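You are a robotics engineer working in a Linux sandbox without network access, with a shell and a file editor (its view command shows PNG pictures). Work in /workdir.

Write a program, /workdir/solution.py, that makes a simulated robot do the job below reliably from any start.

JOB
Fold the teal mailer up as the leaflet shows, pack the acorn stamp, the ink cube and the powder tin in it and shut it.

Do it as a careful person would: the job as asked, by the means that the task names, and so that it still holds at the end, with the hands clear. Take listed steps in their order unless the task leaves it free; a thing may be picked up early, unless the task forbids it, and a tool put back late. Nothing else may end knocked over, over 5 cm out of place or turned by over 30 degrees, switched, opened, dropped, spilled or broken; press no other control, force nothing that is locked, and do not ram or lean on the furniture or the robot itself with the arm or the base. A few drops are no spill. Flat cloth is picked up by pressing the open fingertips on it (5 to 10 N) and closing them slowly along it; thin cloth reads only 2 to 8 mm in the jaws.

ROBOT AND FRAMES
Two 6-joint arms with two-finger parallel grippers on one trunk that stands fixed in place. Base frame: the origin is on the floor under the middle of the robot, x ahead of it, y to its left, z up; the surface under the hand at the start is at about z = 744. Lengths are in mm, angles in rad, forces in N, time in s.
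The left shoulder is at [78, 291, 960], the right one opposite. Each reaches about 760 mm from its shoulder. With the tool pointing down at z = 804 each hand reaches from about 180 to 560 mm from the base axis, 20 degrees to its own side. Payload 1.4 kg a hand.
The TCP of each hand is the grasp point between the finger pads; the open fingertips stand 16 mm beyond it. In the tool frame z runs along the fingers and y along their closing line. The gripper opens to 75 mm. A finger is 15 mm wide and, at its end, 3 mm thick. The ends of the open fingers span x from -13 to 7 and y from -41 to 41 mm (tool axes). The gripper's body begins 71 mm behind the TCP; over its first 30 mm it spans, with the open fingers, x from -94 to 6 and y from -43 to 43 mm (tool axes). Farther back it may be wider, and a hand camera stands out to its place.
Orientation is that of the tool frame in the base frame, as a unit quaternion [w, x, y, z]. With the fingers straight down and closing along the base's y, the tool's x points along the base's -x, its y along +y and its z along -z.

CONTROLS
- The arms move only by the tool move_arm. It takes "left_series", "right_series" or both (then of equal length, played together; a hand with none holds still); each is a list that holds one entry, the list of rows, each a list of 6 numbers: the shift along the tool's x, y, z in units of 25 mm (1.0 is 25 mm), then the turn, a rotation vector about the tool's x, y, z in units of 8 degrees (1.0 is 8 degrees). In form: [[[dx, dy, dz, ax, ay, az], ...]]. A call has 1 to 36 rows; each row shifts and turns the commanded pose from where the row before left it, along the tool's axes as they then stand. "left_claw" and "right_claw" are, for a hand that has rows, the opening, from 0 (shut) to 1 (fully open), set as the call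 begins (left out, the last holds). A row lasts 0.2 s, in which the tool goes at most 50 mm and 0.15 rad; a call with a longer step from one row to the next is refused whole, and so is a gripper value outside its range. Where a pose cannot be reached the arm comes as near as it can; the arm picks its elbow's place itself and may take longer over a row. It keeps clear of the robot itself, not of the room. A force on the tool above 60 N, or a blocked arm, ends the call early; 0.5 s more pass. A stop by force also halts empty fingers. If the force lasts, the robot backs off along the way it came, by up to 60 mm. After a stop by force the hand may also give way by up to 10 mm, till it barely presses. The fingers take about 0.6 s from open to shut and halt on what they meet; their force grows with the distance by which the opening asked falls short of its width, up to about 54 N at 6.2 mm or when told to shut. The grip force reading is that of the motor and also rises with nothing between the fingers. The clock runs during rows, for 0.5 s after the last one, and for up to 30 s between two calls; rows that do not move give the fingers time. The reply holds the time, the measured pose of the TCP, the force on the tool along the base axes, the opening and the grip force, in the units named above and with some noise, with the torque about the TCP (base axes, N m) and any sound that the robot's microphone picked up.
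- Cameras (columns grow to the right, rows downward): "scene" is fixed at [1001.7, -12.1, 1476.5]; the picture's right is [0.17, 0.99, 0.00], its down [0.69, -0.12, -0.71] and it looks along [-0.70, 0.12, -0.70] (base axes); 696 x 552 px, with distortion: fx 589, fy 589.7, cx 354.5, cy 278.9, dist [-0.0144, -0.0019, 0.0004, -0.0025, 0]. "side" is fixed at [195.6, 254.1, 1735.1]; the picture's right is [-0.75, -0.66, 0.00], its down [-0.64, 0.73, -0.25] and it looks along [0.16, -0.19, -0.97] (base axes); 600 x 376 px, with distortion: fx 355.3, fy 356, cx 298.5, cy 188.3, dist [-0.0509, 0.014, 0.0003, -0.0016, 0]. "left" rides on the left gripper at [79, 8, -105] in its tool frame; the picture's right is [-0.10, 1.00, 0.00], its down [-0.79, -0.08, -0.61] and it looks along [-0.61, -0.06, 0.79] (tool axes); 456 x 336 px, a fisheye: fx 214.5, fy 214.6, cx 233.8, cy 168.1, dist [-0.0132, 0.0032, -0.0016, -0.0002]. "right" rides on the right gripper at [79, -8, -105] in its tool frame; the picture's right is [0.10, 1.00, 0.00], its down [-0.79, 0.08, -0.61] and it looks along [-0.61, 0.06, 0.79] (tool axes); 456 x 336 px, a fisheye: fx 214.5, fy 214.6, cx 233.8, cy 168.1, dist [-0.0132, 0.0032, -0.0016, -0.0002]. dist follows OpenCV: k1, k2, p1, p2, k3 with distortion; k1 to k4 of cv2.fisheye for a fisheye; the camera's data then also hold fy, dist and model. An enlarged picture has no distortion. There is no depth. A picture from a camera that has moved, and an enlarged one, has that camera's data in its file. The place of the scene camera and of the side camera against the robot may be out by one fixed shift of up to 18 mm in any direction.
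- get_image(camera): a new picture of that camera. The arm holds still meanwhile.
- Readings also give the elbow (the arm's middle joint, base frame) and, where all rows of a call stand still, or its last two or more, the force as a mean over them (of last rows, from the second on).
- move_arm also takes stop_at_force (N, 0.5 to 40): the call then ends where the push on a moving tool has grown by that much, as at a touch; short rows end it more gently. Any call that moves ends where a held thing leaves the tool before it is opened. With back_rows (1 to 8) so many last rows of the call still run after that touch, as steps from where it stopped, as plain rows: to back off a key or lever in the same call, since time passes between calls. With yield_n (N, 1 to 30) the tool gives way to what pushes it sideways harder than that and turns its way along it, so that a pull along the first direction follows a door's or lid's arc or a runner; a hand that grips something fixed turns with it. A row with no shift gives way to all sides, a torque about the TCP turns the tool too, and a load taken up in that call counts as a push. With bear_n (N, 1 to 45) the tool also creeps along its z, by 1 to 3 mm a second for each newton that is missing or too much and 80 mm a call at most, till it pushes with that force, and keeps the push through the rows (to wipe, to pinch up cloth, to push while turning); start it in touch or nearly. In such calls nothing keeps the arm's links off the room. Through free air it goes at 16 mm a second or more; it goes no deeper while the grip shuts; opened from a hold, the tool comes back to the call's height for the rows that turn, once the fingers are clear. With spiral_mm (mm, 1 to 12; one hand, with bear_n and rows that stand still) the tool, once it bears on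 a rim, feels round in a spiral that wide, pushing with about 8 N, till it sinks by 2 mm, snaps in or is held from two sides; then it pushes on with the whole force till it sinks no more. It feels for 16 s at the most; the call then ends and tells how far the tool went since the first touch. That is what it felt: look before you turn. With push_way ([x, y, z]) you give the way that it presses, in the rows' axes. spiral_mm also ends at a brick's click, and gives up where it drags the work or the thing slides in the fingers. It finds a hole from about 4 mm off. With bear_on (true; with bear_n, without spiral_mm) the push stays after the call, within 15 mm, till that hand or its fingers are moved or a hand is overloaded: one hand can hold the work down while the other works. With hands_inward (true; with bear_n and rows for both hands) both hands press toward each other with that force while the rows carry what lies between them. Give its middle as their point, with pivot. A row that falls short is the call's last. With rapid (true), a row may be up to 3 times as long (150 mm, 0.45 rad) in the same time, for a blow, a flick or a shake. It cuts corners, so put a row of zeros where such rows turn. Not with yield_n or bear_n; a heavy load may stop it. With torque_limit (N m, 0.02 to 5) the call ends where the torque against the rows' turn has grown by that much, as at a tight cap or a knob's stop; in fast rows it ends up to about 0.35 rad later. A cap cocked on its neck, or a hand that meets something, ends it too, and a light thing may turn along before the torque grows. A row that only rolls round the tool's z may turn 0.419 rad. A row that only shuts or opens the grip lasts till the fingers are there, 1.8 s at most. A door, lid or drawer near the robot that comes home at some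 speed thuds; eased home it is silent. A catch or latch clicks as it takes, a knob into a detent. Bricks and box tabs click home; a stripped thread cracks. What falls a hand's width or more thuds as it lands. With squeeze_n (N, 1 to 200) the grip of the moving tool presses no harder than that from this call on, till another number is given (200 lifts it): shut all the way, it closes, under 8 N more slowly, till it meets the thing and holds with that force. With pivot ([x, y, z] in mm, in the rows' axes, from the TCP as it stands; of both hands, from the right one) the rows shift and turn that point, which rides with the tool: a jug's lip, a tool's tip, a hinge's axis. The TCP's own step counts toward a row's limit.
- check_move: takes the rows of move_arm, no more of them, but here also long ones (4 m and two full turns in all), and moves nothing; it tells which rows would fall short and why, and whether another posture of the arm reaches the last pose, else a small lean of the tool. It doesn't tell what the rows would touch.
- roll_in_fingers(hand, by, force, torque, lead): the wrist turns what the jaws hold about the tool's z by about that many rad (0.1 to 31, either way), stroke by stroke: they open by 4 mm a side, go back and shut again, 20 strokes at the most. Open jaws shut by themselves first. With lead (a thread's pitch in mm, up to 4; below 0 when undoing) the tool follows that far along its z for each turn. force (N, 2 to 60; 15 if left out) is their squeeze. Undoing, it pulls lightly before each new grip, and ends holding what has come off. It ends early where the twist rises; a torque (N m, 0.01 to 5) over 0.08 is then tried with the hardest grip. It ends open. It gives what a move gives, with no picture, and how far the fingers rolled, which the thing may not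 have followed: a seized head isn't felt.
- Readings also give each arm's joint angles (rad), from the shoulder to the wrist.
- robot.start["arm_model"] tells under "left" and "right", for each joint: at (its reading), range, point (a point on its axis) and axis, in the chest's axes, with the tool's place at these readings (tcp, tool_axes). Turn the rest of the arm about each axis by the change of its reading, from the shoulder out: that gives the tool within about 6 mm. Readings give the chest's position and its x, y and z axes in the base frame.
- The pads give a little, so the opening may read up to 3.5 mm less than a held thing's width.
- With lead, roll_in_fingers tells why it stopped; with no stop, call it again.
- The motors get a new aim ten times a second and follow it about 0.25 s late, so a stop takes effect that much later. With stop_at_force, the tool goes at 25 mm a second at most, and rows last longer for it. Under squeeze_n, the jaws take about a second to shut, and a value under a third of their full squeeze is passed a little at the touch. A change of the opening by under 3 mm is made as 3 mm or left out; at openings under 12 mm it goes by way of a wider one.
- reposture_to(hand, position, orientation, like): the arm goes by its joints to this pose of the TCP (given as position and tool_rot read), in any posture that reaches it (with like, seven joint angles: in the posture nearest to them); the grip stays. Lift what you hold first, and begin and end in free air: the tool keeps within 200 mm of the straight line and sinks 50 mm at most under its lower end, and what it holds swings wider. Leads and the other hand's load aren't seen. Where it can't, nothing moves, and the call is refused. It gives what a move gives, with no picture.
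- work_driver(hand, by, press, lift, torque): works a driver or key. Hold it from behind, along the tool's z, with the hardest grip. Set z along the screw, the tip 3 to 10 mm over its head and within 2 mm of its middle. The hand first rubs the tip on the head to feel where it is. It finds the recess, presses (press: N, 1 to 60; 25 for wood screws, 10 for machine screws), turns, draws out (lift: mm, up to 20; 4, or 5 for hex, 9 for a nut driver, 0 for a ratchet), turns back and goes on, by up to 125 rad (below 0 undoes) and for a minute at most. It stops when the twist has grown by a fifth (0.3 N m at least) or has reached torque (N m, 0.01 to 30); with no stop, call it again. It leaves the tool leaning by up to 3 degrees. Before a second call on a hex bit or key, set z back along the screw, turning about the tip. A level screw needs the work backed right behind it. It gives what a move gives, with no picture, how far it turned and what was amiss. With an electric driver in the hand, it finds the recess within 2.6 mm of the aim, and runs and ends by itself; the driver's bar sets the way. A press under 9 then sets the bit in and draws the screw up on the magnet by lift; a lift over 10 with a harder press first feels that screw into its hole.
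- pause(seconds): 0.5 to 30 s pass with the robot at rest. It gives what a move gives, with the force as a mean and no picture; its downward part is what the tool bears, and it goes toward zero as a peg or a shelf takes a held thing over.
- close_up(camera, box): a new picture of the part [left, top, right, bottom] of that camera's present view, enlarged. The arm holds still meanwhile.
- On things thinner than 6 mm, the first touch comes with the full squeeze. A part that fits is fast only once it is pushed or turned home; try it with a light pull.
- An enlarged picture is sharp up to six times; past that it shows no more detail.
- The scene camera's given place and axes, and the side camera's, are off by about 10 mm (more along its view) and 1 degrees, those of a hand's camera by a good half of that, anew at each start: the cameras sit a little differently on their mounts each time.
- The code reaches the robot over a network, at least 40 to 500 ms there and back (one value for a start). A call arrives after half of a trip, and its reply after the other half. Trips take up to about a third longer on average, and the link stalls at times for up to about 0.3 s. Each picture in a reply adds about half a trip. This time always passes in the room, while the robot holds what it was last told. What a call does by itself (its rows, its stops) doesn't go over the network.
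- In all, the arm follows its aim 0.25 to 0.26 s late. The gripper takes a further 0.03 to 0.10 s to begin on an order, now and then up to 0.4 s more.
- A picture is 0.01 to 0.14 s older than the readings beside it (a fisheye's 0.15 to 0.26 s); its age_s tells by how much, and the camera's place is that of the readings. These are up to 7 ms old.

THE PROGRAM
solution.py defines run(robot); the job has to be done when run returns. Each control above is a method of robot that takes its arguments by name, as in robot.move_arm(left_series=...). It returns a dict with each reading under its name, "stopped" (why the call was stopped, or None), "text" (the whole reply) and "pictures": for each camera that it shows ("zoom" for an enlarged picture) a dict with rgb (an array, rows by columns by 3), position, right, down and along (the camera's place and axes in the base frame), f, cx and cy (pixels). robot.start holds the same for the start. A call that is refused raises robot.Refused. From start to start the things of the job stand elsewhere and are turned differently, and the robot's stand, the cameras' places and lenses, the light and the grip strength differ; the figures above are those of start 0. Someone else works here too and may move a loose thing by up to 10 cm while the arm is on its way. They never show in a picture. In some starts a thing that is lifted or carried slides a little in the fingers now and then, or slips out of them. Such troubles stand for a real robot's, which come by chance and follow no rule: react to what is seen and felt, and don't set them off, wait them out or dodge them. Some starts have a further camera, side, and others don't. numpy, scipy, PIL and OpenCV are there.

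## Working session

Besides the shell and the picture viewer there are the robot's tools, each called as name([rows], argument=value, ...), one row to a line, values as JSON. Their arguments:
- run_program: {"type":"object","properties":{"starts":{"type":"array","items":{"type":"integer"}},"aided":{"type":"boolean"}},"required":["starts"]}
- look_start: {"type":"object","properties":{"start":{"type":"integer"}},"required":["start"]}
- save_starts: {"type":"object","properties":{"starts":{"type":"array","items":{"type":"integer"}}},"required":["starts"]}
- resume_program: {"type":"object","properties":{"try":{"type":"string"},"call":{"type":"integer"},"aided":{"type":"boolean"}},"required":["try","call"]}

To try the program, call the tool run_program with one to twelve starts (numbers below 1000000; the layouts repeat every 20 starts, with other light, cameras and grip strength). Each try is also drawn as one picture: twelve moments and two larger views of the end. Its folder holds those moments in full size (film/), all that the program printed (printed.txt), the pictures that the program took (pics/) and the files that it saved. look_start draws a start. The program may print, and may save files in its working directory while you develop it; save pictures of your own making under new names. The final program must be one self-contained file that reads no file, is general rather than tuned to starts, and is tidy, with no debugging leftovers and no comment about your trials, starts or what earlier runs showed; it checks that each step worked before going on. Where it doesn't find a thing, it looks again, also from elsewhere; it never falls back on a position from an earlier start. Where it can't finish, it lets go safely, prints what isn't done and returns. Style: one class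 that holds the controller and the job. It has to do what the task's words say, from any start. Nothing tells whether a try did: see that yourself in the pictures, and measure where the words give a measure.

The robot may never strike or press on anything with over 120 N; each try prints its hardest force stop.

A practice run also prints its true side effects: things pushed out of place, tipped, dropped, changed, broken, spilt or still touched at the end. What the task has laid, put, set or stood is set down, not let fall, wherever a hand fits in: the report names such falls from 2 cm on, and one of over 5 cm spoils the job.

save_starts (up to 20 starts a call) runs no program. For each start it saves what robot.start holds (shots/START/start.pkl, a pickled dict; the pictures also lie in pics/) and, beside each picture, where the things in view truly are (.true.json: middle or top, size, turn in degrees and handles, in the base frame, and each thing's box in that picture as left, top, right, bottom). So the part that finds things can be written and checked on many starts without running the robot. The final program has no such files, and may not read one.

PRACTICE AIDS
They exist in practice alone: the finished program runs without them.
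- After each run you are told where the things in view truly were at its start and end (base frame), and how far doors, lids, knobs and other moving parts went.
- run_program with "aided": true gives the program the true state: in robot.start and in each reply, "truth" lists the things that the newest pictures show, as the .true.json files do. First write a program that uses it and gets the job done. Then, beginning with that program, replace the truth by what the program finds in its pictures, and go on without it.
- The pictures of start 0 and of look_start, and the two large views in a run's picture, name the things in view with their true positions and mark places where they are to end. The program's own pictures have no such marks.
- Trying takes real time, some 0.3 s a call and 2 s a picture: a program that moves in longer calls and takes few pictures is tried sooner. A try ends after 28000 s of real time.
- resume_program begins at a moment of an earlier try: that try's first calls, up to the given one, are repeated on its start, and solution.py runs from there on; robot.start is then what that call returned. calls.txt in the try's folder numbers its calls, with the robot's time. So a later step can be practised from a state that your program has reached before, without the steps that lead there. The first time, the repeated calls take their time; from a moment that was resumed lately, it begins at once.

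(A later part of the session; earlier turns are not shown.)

View /workdir/v/a.png

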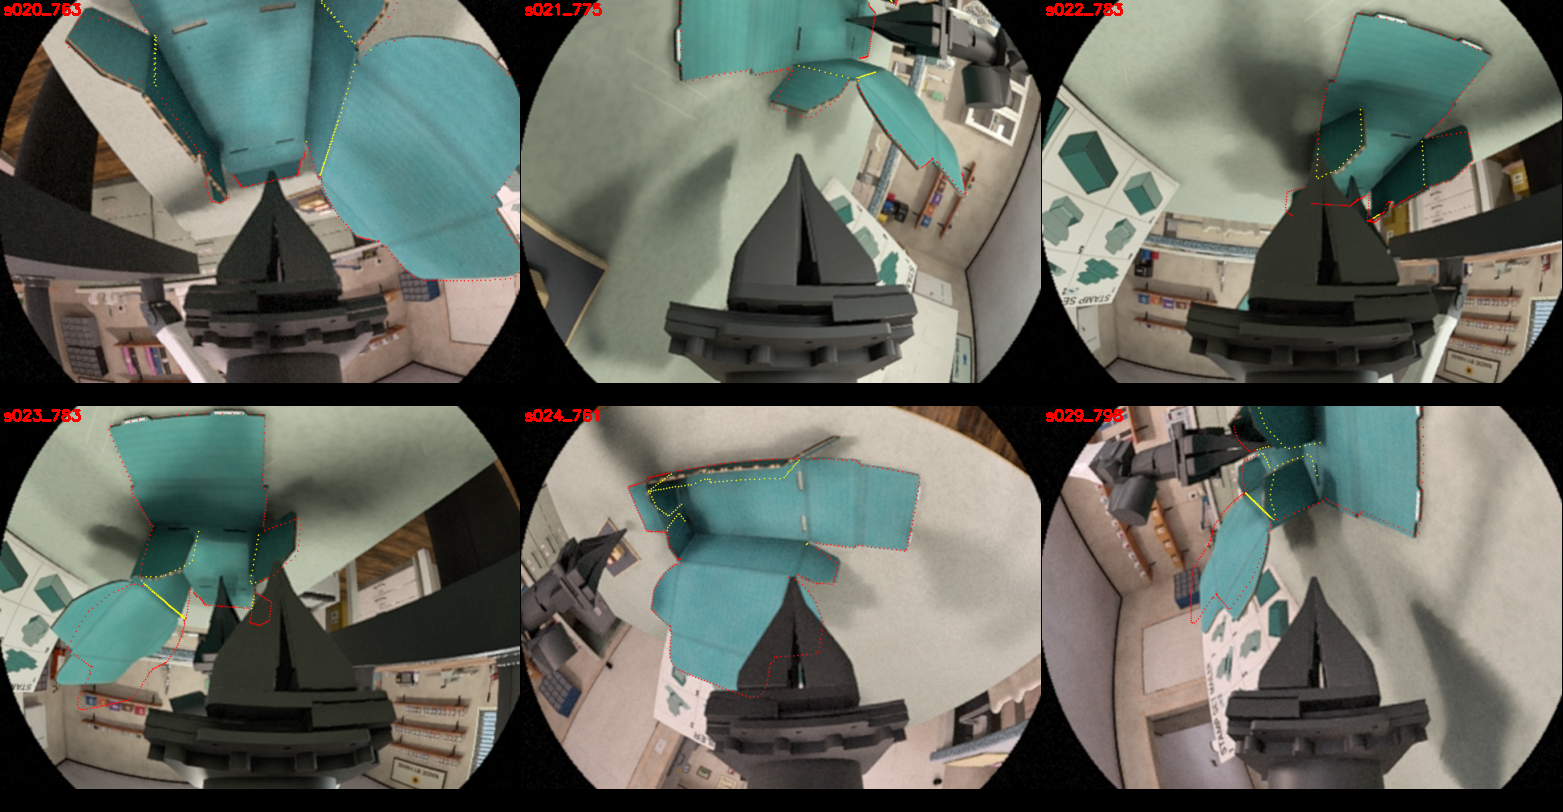

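```bash
cd /workdir && wc -l dev/*.py && ls runs | tail -8
```

```text
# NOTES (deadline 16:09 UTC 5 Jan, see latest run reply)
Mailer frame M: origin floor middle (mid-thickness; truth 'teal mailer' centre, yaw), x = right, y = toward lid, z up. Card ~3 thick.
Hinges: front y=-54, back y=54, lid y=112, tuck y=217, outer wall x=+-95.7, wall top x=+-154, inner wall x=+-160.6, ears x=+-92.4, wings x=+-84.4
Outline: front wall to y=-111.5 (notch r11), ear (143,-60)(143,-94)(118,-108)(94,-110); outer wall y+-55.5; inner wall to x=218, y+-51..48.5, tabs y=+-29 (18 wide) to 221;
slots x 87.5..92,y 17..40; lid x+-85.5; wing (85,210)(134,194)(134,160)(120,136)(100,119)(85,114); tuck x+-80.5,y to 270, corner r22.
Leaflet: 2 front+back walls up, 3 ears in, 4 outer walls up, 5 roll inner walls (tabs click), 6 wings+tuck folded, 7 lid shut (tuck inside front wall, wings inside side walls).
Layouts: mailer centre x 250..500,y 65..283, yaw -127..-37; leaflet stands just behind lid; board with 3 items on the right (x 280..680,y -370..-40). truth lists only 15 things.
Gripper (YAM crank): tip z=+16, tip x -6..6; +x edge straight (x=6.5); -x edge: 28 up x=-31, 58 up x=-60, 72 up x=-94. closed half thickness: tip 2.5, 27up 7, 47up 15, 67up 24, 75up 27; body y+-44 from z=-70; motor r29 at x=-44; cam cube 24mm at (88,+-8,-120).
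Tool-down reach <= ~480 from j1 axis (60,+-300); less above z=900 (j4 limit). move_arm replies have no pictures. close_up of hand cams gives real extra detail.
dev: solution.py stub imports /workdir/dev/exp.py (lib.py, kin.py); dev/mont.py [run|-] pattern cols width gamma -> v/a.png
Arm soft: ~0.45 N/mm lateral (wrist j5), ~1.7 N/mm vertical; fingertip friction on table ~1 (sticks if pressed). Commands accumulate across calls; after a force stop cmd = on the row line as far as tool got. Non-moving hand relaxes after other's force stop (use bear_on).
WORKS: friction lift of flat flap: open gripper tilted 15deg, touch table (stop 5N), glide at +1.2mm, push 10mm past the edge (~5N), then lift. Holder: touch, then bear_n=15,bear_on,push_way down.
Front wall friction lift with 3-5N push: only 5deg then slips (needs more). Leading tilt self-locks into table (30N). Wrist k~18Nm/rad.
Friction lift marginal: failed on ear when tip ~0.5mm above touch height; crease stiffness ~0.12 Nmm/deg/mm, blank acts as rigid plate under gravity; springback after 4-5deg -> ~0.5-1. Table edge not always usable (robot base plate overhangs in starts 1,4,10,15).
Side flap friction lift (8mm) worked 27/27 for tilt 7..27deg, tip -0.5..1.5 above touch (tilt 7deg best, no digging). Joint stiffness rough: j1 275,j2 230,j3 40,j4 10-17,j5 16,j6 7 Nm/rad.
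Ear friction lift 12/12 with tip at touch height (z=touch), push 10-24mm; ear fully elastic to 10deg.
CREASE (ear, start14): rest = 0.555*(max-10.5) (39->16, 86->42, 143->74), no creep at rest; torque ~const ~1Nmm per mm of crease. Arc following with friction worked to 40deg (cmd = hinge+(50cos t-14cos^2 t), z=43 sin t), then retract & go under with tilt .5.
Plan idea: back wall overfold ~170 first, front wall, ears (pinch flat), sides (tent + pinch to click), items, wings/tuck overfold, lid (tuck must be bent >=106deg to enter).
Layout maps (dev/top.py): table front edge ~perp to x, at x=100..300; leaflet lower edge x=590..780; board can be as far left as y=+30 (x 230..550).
Front wall friction lift WORKS with 11-15N push in line with holder (40N), using compliance feed-forward c.loaded(); 7N fails. Self-collision check acts on COMMANDED pose (~10-15mm margin), reported only in text ("out of reach ... would meet the other arm"), 'stopped' stays None.
    46 dev/a_cal.py
    20 dev/a_cal2.py
    26 dev/col.py
    51 dev/dry.py
    26 dev/e1.py
    14 dev/ed.py
     2 dev/exp.py
    44 dev/feas.py
    19 dev/fit2.py
    25 dev/fitcol.py
   119 dev/hook.py
   188 dev/job.py
   188 dev/job_E.py
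    78 dev/job_old1.py
   135 dev/job_old2.py
   160 dev/job_old3.py
    39 dev/kin.py
   149 dev/lib.py
    13 dev/mont.py
    15 dev/reach.py
    20 dev/rect.py
    16 dev/rg.py
     5 dev/showlog.py
   152 dev/sim.py
  1024 dev/sol.py
    17 dev/stiff.py
    13 dev/t_cal.py
    19 dev/t_needle.py
    22 dev/t_off.py
    20 dev/top.py
    37 dev/vis.py
  2702 total
053_start54
054_start34
054_start54
055_start34
056_start34
057_start34
058_start34
0_sim
```

```bash
cd /workdir && sed -n 1,520p dev/sol.py
```

```text
"""Folds the teal mailer, packs the three things in it and shuts it.

Places on the mailer are given in its own frame: origin in the middle of the floor, x to the right,
y toward the lid, z up. Lengths are in mm, forces in N and fold angles in degrees.
"""
import re
from collections import namedtuple
from functools import partial

import cv2
import numpy as np
from scipy.optimize import least_squares
from scipy.spatial.transform import Rotation

LEFT, RIGHT = HANDS = ('left', 'right')
SIDE = {LEFT: -1, RIGHT: 1}
OTHER = {LEFT: RIGHT, RIGHT: LEFT}
X, Y, Z = np.eye(3)
ZERO = np.zeros(3)
JOINTS = [0, 1, 3, 4, 5, 6]
STIFFNESS = np.array([280, 280, 280, 14.5, 12, 8]) * 1e3    # of the joints, N mm per rad
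TIP = 16 * Z
# Sections through a finger in the tool frame: z, least x, inner y, outer y.
FINGER = [(16, -7, 0, 2.5), (-11, -30, 0, 7), (-42, -60, 1, 20), (-70, -94, 1, 27)]
ROUNDING = np.array([.6, -.4, 2.4])    # the rounded fingertips lie so much beyond where their outline puts them
# Balls that make up forearm, wrist and hand: how many joints move each, its middle in its link's frame, its radius.
BULK = np.array([(3, x, 0, 59 - .23 * x, 43) for x in (60, 110, 160, 210, 256)]
                + [(4, x, 0, -73, 33) for x in (0, 36, 72)]
                + [(6, -44, 0, z, 32) for z in (-95, -130, -165)] + [(6, 88, 0, -120, 18), (6, 45, 0, -122, 14)]
                + [(6, x, y, -72, 15) for x in (-8, -44, -80) for y in (-30, 30)])
# The estimate holds 18 errors for each arm (joints, tool, base), then the mailer's x, y, z and yaw.
ERRORS = {LEFT: slice(0, 18), RIGHT: slice(18, 36)}
PLACE = slice(36, 40)

Panel = namedtuple('Panel', 'parent hinge axis outline')
Aim = namedtuple('Aim', 'point axes tip force')


def vec(*values):
    return np.array(values, float)


def unit(v):
    return v / (np.linalg.norm(v, axis=-1, keepdims=True) + 1e-12)


def sin(degrees):
    return np.sin(np.radians(degrees))


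def cos(degrees):
    return np.cos(np.radians(degrees))


def rot(vector):
    return cv2.Rodrigues(np.asarray(vector, float))[0]


def rotvec(matrix):
    return Rotation.from_matrix(matrix).as_rotvec()


def cross(v):
    return np.array([[0, -v[2], v[1]], [v[2], 0, -v[0]], [-v[1], v[0], 0]])


def carry(offset):
    """Matrix that carries a small shift and turn over to a point at this offset."""
    matrix = np.eye(6)
    matrix[:3, 3:] = -cross(offset)
    return matrix


def facing(along, camera):
    """Tool axes with the fingers along one direction and the camera on the side of another."""
    z = unit(along)
    y = unit(cross(z) @ camera)
    return np.column_stack([cross(y) @ z, y, z])


def leaning(to_x, to_y, camera):
    """Tool axes with the fingers pointing down and by so many degrees toward x and y."""
    return facing(vec(sin(to_x) / cos(to_x), sin(to_y) / cos(to_y), -1), camera)


def pad(axes, way, claw):
    """The end of the finger that comes last when the open gripper goes this way."""
    return TIP - 37.5 * claw * np.sign(axes[:, 1] @ way) * Y


def swung(way, angle):
    """For a panel whose hinge lies this way from its edge: the way to the hinge, and onward, at this angle."""
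    return way * cos(angle) - Z * sin(angle), way * sin(angle) + Z * cos(angle)


def blank():
    """The mailer's panels as they lie flat, parents first, outlines anticlockwise."""
    def whole(half):
        return half + [(-x, y) for x, y in half[::-1]]

    panels = {
        'floor': Panel(None, 54 * Y, -X, whole([(95.7, -54), (95.7, 54)])),
        'front': Panel('floor', -54 * Y, -X,
                       whole([(4, -101), (9, -105), (11, -111.5), (92.4, -111.5), (92.4, -54)])),
        'back': Panel(None, 54 * Y, X, whole([(92.4, 54), (92.4, 112)])),
        'lid': Panel('back', 112 * Y, X, whole([(84.4, 112), (84.4, 217)])),
        'tuck': Panel('lid', 217 * Y, X, whole([(80.5, 217), (80.5, 248), (77.6, 259), (69.5, 267), (58.5, 270)])),
    }
    ear = [(92.4, 57.7), (143, 60), (143, 94), (118, 108), (92.4, 110)]
    for hand, k in SIDE.items():
        for name, parent, outline in (
                ('wing', 'lid', [(84.4, 114), (100, 119), (120, 136), (134, 160), (134, 194), (84.4, 210)]),
                ('front ear', 'front', [(x, -y) for x, y in ear[::-1]]),
                ('back ear', 'back', ear),
                ('outer', 'floor', [(95.7, -55.5), (154, -55.5), (154, 55.5), (95.7, 55.5)]),
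                ('top', hand + ' outer', [(154, -51), (160.6, -51), (160.6, 51), (154, 51)]),
                ('inner', hand + ' top', [(160.6, -51), (218, -48.5), (218, 48.5), (160.6, 51)])):
            panels[f'{hand} {name}'] = Panel(parent, k * outline[0][0] * X, -k * Y,
                                             [(k * x, y) for x, y in outline][::k])
    return panels


def rims():
    """Points along all panel edges: their panel's number, their place and the way out."""
    rows = []
    for number, panel in enumerate(PANELS.values()):
        corners = np.array(panel.outline, float)
        for start, edge in zip(corners, np.roll(corners, -1, 0) - corners):
            count, along = max(1, round(np.linalg.norm(edge) / 5)), unit(edge)
            rows += [(number, *(start + edge * (i + .5) / count), 0, along[1], -along[0], 0) for i in range(count)]
    rows = np.array(rows)
    return rows[:, 0].astype(int), rows[:, 1:4], rows[:, 4:]


PANELS = blank()
NUMBER = {name: i for i, name in enumerate(PANELS)}
RIM_PANEL, RIM, RIM_OUT = rims()


def project(camera, points):
    """Pixels at which a camera sees points of the base frame."""
    points = points - camera['position']
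    x, y, z = (points @ camera[axis] for axis in ('right', 'down', 'along'))
    d = camera.get('dist', np.zeros(5))
    if camera.get('model') == 'fisheye':
        r = np.hypot(x, y) + 1e-9
        t = np.minimum(np.arctan2(r, z), 1.7)
        scale = t * np.polyval([d[3], d[2], d[1], d[0], 1], t * t) / r
    else:
        z = np.maximum(z, 1)
        scale = np.polyval([d[1], d[0], 1], np.minimum((x * x + y * y) / (z * z), 1.5)) / z
    return np.stack([camera['f'] * x * scale + camera['cx'],
                     camera.get('fy', camera['f']) * y * scale + camera['cy']], -1)


def shifted(camera, motion):
    """The camera after a shift and a turn about its own place."""
    turn = rot(motion[3:6])
    return dict(camera, position=camera['position'] + motion[:3],
                **{axis: turn @ camera[axis] for axis in ('right', 'down', 'along')})


def sample(image, pixels):
    """Values of an image at a table of pixels; NaN outside it."""
    return cv2.remap(image, pixels.astype('f4'), None, cv2.INTER_LINEAR, borderValue=(np.nan,) * 3)


def grid(xs, ys, z):
    return np.stack(np.broadcast_arrays(xs[:, None], ys[None], float(z)), -1)


class Trouble(Exception):
    """A step didn't work."""


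class Job:
    def __init__(self, robot):
        self.robot = robot
        self.readings = robot.start
        self.arms = {}
        for hand in HANDS:
            model, chest = robot.start['arm_model'][hand], robot.start['chest position']
            arm = {key: np.array(model[key], float)[JOINTS] for key in ('at', 'range', 'point', 'axis')}
            arm.update(point=arm['point'] + chest, axis=unit(arm['axis']), tcp=np.add(model['tcp'], chest),
                       axes=rot(rotvec(np.transpose(model['tool_axes']))))
            arm['range'] += [.03, -.03]
            arm['range'][2, 0] = .6
            self.arms[hand] = arm
        self.estimate = np.r_[np.zeros(36), 380, 170, 742, -np.pi / 2]
        spread = np.r_[np.radians([1, 1, 2, 3, 3, 3]), [3] * 3, [.015] * 3, [6] * 3, [.015] * 3]
        self.doubt = np.diag(np.r_[spread, spread, 30, 30, 12, .1] ** 2)
        self.folds = np.zeros(len(PANELS))
        self.mount = {hand: np.zeros(6) for hand in HANDS}
        self.table_hue = {}
        self.labels = np.full((1200, 1200), 255, 'u1')
        for number, panel in enumerate(PANELS.values()):
            cv2.fillPoly(self.labels, [np.round(np.array(panel.outline) * 2 + 600).astype('i4')], number)
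        self.command = {hand: self.read_pose(hand) for hand in HANDS}
        self.posture = {hand: self.joints(hand) for hand in HANDS}
        self.wound = dict(self.posture)
        self.aims = {hand: Aim(*self.read_pose(hand), ZERO, ZERO) for hand in HANDS}
        self.claw = {hand: 1. for hand in HANDS}
        self.clicks = 0

    # ---- Where the arms are

    def joints(self, hand):
        return np.array(self.readings[hand + '_joint angles'])[JOINTS]

    def gap(self, hand):
        return self.readings[hand + '_finger_gap']

    def read_pose(self, hand):
        return (np.array(self.readings[hand + '_position'], float),
                Rotation.from_quat(np.roll(self.readings[hand + '_tool_rot'], -1)).as_matrix())

    def links(self, hand, q):
        """A point on each joint's axis, these axes, the TCP and the tool's axes, as the motors would read them."""
        arm = self.arms[hand]
        turn, shift, points, axes = np.eye(3), ZERO, [], []
        for point, axis, angle in zip(arm['point'], arm['axis'], q - arm['at']):
            points.append(turn @ point + shift)
            axes.append(turn @ axis)
            turn = turn @ rot(axis * angle)
            shift = points[-1] - turn @ point
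        return np.array(points), np.array(axes), turn @ arm['tcp'] + shift, turn @ arm['axes']

    def chain(self, hand, q):
        """TCP, tool axes and Jacobian at these joint angles."""
        points, axes, tcp, tool = self.links(hand, q)
        return tcp, tool, np.hstack([np.cross(axes, tcp - points), axes]).T

    def balls(self, hand, q):
        """The middles of an arm's balls, and how each joint moves them."""
        points, axes, tcp, tool = self.links(hand, q)
        frames = {count: (points[count - 1], np.column_stack([x, axes[1], cross(x) @ axes[1]]))
                  for count, x in ((3, unit(points[3] - points[2])), (4, axes[4]))}
        frames[6] = tcp, tool
        middles = np.vstack([origin + BULK[BULK[:, 0] == count, 1:4] @ turn.T for count, (origin, turn) in frames.items()])
        return middles, np.cross(axes, middles[:, None] - points) * (np.arange(6) < BULK[:, :1])[..., None]

    def error_basis(self, hand, tcp, axes, jacobian):
        """How each of an arm's errors shifts and turns its tool."""
        return np.hstack([jacobian, np.kron(np.eye(2), axes), carry(tcp - self.arms[hand]['point'][0])])

    def corrected(self, hand, tcp, axes, jacobian):
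        error = self.error_basis(hand, tcp, axes, jacobian) @ self.estimate[ERRORS[hand]]
        return tcp + error[:3], rot(error[3:]) @ axes

    def pose(self, hand):
        """Where the tool truly is."""
        return self.corrected(hand, *self.read_pose(hand), self.chain(hand, self.joints(hand))[2])

    def frame(self):
        place = self.estimate[PLACE]
        return place[:3].copy(), rot(place[3] * Z)

    def tip(self, hand):
        """Where the point of the tool that was last aimed has got to, in the mailer's frame."""
        (tcp, axes), (origin, turn) = self.pose(hand), self.frame()
        return (tcp + axes @ self.aims[hand].tip - origin) @ turn

    # ---- Moving

    def aim(self, point, axes, force=ZERO, tip=TIP):
        """An aim in the mailer's frame: the tool's point `tip` is at `point` and pushes with `force`."""
        origin, turn = self.frame()
        return Aim(origin + turn @ point, turn @ axes, tip, turn @ force)

    def solve(self, hand, aim):
        """The pose to command for an aim, so that the soft joints give its force.

        The point is met; the tool's lean gives way to the joints' ends, the other arm, the base plate and the table.
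        """
        q, (low, high) = self.posture[hand], self.arms[hand]['range'].T
        others, radii = self.balls(OTHER[hand], self.wound[OTHER[hand]])[0], BULK[:, 4]
        for _ in range(25):
            read = self.chain(hand, q)
            tcp, axes = self.corrected(hand, *read)
            jacobian = carry(axes @ aim.tip) @ read[2]
            wound = q + aim.force @ jacobian[:3] / STIFFNESS
            over = wound - np.clip(wound, low + .02, high - .02)
            middles, levers = self.balls(hand, wound)
            off_plate = np.maximum(middles - (130, 0, 840), 1) * (1, 0, 1)
            off_table = (middles + (q - wound) @ levers - self.frame()[0] + 100) * Z
            away = np.hstack([middles[:, None] - others, off_plate[:, None], off_table[:, None]])
            short = radii[:, None] + np.r_[radii + 24, 42, 112] - np.linalg.norm(away, axis=2)
            near = np.nonzero(short > 0)
            rows = [jacobian[:3], 20 * jacobian[3:], 300 * np.diag(over != 0), 3 * np.eye(6),
                    np.einsum('nk,njk->nj', unit(away[near]), levers[near[0]])]
            misses = [aim.point - tcp - axes @ aim.tip, 20 * rotvec(aim.axes @ axes.T), -300 * over, np.zeros(6),
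                      short[near]]
            step = np.linalg.lstsq(np.vstack(rows), np.concatenate(misses), rcond=None)[0]
            q = q + step * min(1, .2 / (abs(step).max() + 1e-9))
            if abs(step).max() < 1e-3:
                break
        self.posture[hand], self.wound[hand] = q, np.clip(wound, low, high)
        return self.links(hand, self.wound[hand])[2:]

    def route(self, hand, aims, step):
        """Poses to command on the way through these aims; the roll takes the way that the wrist allows."""
        def tilt_and_roll(aim):
            tilt = cross(-Z) @ aim.axes[:, 2]
            tilt = unit(tilt) * np.arctan2(np.linalg.norm(tilt), -aim.axes[2, 2])
            camera, home = rot(-tilt) @ aim.axes[:, 0], self.arms[hand]['point'][0] - aim.point
            easy = np.arctan2(-home[1], -home[0]) + np.pi
            return np.r_[tilt[:2], easy + (np.arctan2(camera[1], camera[0]) - easy + np.pi) % (2 * np.pi) - np.pi]

        poses = []
        for goal in aims:
            start = self.aims[hand]
            a, b = tilt_and_roll(start), tilt_and_roll(goal)
            length = np.linalg.norm(goal.point - start.point)
            count = 1 + int(max(length / step, np.linalg.norm(b - a) / .115))
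            for t in np.arange(1, count + 1) / count:
                turn = a + (b - a) * t
                between = Aim(*(u + (v - u) * t for u, v in zip(start, goal)))
                between = between._replace(axes=rot([*turn[:2], 0]) @ rot(turn[2] * Z) @ np.diag([1., -1, -1]))
                poses.append(self.solve(hand, between))
            self.aims[hand] = goal
        return poses

    def spread_out(self, goals, step):
        """Puts poses between these, so that no row is too long."""
        poses, last = [], self.command
        for goal in goals:
            ways = {hand: (p - last[hand][0], rotvec(r @ last[hand][1].T)) for hand, (p, r) in goal.items()}
            count = 1 + int(max(max(np.linalg.norm(shift) / (1.4 * step), np.linalg.norm(turn) / .14)
                                for shift, turn in ways.values()))
            for t in np.arange(1, count + 1) / count:
                poses.append({hand: (last[hand][0] + shift * t, rot(turn * t) @ last[hand][1])
                              for hand, (shift, turn) in ways.items()})
            last = goal
        return poses

    def send(self, poses, options):
        arguments = dict(options)
        for hand in poses[0]:
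            rows = []
            for pose in poses:
                (p, r), (p1, r1) = self.command[hand], pose[hand]
                rows.append(np.r_[(p1 - p) @ r / 25, np.degrees(rotvec(r.T @ r1)) / 8].tolist())
                self.command[hand] = pose[hand]
            arguments.update({hand + '_series': [rows], hand + '_claw': float(self.claw[hand])})
        self.readings = self.robot.move_arm(**arguments)
        self.clicks += ''.join(re.findall('heard:.*', self.readings['text'])).count('click')
        return self.readings['stopped'] or ('an arm fell short' if 'out of reach' in self.readings['text'] else None)

    def move(self, aims, step=30, claws=None, **options):
        """Takes each hand of `aims` through its list, at about `step` mm a row."""
        self.claw.update(claws or {})
        routes = {hand: self.route(hand, aims[hand], step) for hand in aims}
        todo = self.spread_out([{hand: route[min(i, len(route) - 1)] for hand, route in routes.items()}
                                for i in range(max(map(len, routes.values())))], step)
        while todo:
            stop = self.send(todo[:36], options)
            if not stop:
                del todo[:36]
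                continue
            kept, self.command = self.command, {hand: self.read_pose(hand) for hand in HANDS}
            if 'held thing' not in stop:
                raise Trouble(stop)
            row = int(re.search(r'\d+|$', stop).group() or 1)
            todo, options = self.spread_out([{**kept, **goal} for goal in todo[row - 1:]], step), {}

    def go(self, hand, *aims, step=30, claw=None, **options):
        self.move({hand: aims}, step, None if claw is None else {hand: claw}, **options)

    def to(self, hand, axes, *points, tip=TIP, **options):
        self.go(hand, *[self.aim(point, axes, tip=tip) for point in points], **options)

    def shift(self, hand, *shifts, **options):
        """Stops pushing and goes to these offsets from the last aim."""
        aim, turn = self.aims[hand], self.frame()[1]
        self.go(hand, *[aim._replace(point=aim.point + turn @ shift, force=ZERO) for shift in shifts], **options)

    def grip(self, hand, claw, **options):
        self.go(hand, *[self.aims[hand]] * 3, claw=claw, **options)

    def park(self, *hands):
        self.move({hand: [Aim(vec(300, 50 - 350 * SIDE[hand], 934), leaning(0, 0, -X), TIP, ZERO)] for hand in hands})

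    # ---- Seeing the mailer

    def picture(self, hand, box=None):
        """A new picture of a hand's camera, whose place is corrected for its mount and for the arm's errors."""
        if box is None:
            camera = self.robot.get_image(camera=hand)['pictures'][hand]
        else:
            camera = self.robot.close_up(camera=hand, box=box)['pictures']['zoom']
        (read, read_axes), (tcp, axes) = self.read_pose(hand), self.pose(hand)
        camera = shifted(dict(camera, name=hand), np.kron(np.eye(2), read_axes) @ self.mount[hand])
        place = tcp + axes @ read_axes.T @ (camera['position'] - read)
        return shifted(camera, np.r_[place - camera['position'], rotvec(axes @ read_axes.T)])

    def finger_hull(self, camera, hand, side, sections):
        tcp, axes = self.pose(hand)
        corners = [(x, side * (y + self.gap(hand) / 2), z) for z, least, *ys in sections for x in (least, 6.7) for y in ys]
        return cv2.convexHull(np.round(16 * project(camera, tcp + corners @ axes.T)).astype('i4'))

    def find_mount(self, hand):
        """Finds how the hand's camera sits on its mount from where it sees the open fingertips."""
        camera = self.picture(hand, [140, 95, 325, 235])
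        tcp, axes = self.pose(hand)
        light = np.log(camera['rgb'][..., 1:].astype('f4').sum(2) + 20)
        tips = tcp + [(6.7, side * (self.gap(hand) / 2 + 1), 16) for side in (-1, 1)] @ axes.T
        seen = project(camera, tips)
        for side, pixel in zip((-1, 1), seen):
            shape = np.zeros(light.shape, 'u1')
            cv2.fillConvexPoly(shape, self.finger_hull(camera, hand, side, FINGER[:2]), 255, cv2.LINE_AA, 4)
            shape = shape.astype('f4')
            u, v = np.round(pixel).astype(int)
            pattern = cv2.getRectSubPix(cv2.GaussianBlur(shape, (0, 0), 2.5) - shape, (61, 61), (int(u), int(v)))
            match = cv2.getRectSubPix(cv2.filter2D(light, -1, pattern - pattern.mean()), (151, 151), (int(u), int(v)))
            match = cv2.resize(match, None, fx=4, fy=4, interpolation=cv2.INTER_CUBIC)
            pixel += (np.array(cv2.minMaxLoc(match)[3]) + .5) / 4 - 75.5
        to_base = np.kron(np.eye(2), axes)
        spread = vec(8, 8, 8, .01, .01, .01)
        self.mount[hand] += spread * least_squares(
            lambda e: np.r_[2 * (project(shifted(camera, to_base @ (e * spread)), tips) - seen).ravel(), e],
            np.zeros(6)).x - np.r_[ROUNDING, ZERO]

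    def develop(self, camera):
        """Adds how teal each pixel is, in all (`teal`) and for its brightness (`share`); NaN on the hands."""
        rgb = cv2.GaussianBlur(camera['rgb'].astype('f4'), (0, 0), .8)
        hidden = np.zeros(rgb.shape[:2], 'u1')
        for hand in HANDS:
            for side in (-1, 1):
                body = [(z, -94, -self.gap(hand) / 2, 44 - self.gap(hand) / 2) for z in (-70, -200)]
                for sections in (FINGER[:2], FINGER[1:3], FINGER[2:], body):
                    cv2.fillConvexPoly(hidden, self.finger_hull(camera, hand, side, sections), 1, shift=4)
        if camera.get('model') == 'fisheye':
            rows, columns = np.indices(hidden.shape)
            hidden[np.hypot(columns - camera['cx'], rows - camera['cy']) > 1.04 * camera['f']] = 1
        rgb[cv2.dilate(hidden, np.ones((5, 5), 'u1')) > 0] = np.nan
        red, rest = rgb[..., 0] + 1, rgb[..., 1:].mean(2) + 1
        if camera['name'] not in self.table_hue:
            origin = self.frame()[0]
            span = np.arange(-200, 201, 8)
            hues = sample(red / rest, project(camera, grid(origin[0] + 50 + .7 * span, origin[1] + 1.4 * span, origin[2])))
            self.table_hue[camera['name']] = np.median(hues[hues > np.nanpercentile(hues, 8) + .25])
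        teal = rest - red / self.table_hue[camera['name']]
        return dict(camera, smooth=rgb, teal=teal, share=np.clip(teal / (rest + 4) / .22 - 1, -1, 1))

    def panel_frames(self, folds):
        """Turn and shift that take each flat panel to its place in the base frame."""
        origin, turn = self.frame()
        turns, shifts = {None: turn}, {None: origin}
        for (name, panel), angle in zip(PANELS.items(), np.radians(folds)):
            turns[name] = turns[panel.parent] @ rot(panel.axis * angle)
            shifts[name] = shifts[panel.parent] + (turns[panel.parent] - turns[name]) @ panel.hinge
        return np.array([turns[name] for name in PANELS]), np.array([shifts[name] for name in PANELS])

    def depth(self, frames, eye, points):
        """How far beyond each point the ray to it first meets the mailer."""
        reach = np.full(len(points), np.inf)
        for number, (turn, shift) in enumerate(zip(*frames)):
            start, rays = (eye - shift) @ turn, unit(points - eye) @ turn
            length = (np.copysign(1.5, start[2]) - start[2]) / (rays[:, 2] + 1e-9)
            u, v = np.clip(2 * (start[:2] + rays[:, :2] * length[:, None]) + 600.5, 0, 1199).astype(int).T
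            reach = np.where((self.labels[v, u] == number) & (length > 0), np.minimum(reach, length), reach)
        return reach - np.linalg.norm(points - eye, axis=1)

    def edges(self, camera, folds):
        """The rim points in view: numbers, flat and true places, ways out, and which border on the table."""
        frames, eye = self.panel_frames(folds), camera['position']
        turns, shifts = frames[0][RIM_PANEL], frames[1][RIM_PANEL]
        flat = RIM + 1.5 * Z * np.sign(((eye - shifts) * turns[..., 2]).sum(1))[:, None]
        points, out = np.einsum('nij,nj->ni', turns, flat) + shifts, np.einsum('nij,nj->ni', turns, RIM_OUT)
        slant = abs((unit(points - eye) * turns[..., 2]).sum(1))
        beyond = self.depth(frames, eye, points + 6 * out)
        keep = np.flatnonzero((self.depth(frames, eye, points - out) > -3) & (beyond > 5) & (slant > .17))
        return keep, flat[keep], points[keep], out[keep], np.isinf(beyond[keep])

    def seek(self, camera, reach, turn):
        """Moves the mailer's place to where its outline best matches the picture, within these bounds."""
        _, _, points, out, outer = self.edges(camera, self.folds)
        origin = self.frame()[0]
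        points, out = points[outer][::3] - origin, out[outer][::3]
        steps = np.linspace(-reach, reach, 2 * int(reach // 14) + 5)
        shifts = grid(steps, steps, 0).reshape(-1, 1, 3)
        best = (-np.inf, ZERO, 0)
        for yaw in np.radians(np.linspace(-turn, turn, 2 * int(turn // 5) + 3)):
            inside, outside = (sample(camera['share'], project(camera, origin + shifts + (points + d * out) @ rot(yaw * Z).T))
                               for d in (-10, 10))
            score = np.nansum(inside - outside, 1)
            best = max(best, (score.max(), shifts[score.argmax(), 0], yaw), key=lambda entry: entry[0])
        self.estimate[PLACE] += [*best[1], best[2]]

    def fit(self, camera, doubt, spreads, windows):
        """Fits the camera's place and the folds named in `spreads` to the edges in the picture.

        Gives the camera's motion, its remaining doubt, the folds and the share of the outline that was found.
        """
        free = [NUMBER[name] for name in spreads]
        prior = np.diag(np.r_[np.zeros(6), 1 / np.square(vec(*spreads.values()))])
        prior[:6, :6] = np.linalg.inv(doubt)
        change = np.zeros(len(prior))
        nudges = np.r_[[.1] * 3, [1e-3] * 3, [.1] * len(free)]

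        def folds(values):
            angles = self.folds.copy()
            angles[free] += values[6:]
            return angles

        def pixels(values, flat):
            turns, shifts = (part[RIM_PANEL[keep]] for part in self.panel_frames(folds(values)))
            return project(shifted(camera, values), np.einsum('nij,nj->ni', turns, flat) + shifts)

        for window in windows:
            keep, flat, _, _, outer = self.edges(shifted(camera, change), folds(change))
            here = pixels(change, flat)
            normals = unit(pixels(change, flat + np.cross(Z, RIM_OUT[keep])) - here)[:, ::-1] * [1, -1]
            normals *= np.sign((normals * (pixels(change, flat + RIM_OUT[keep]) - here)).sum(1))[:, None]
            offsets = np.arange(-window - 1, window + 1.1, .25)
            line = here[:, None] + normals[:, None] * offsets[:, None]
            if window > 4:
                profile = 30 * sample(camera['share'], line)
            else:
                profile = sample(camera['teal'], line)
```

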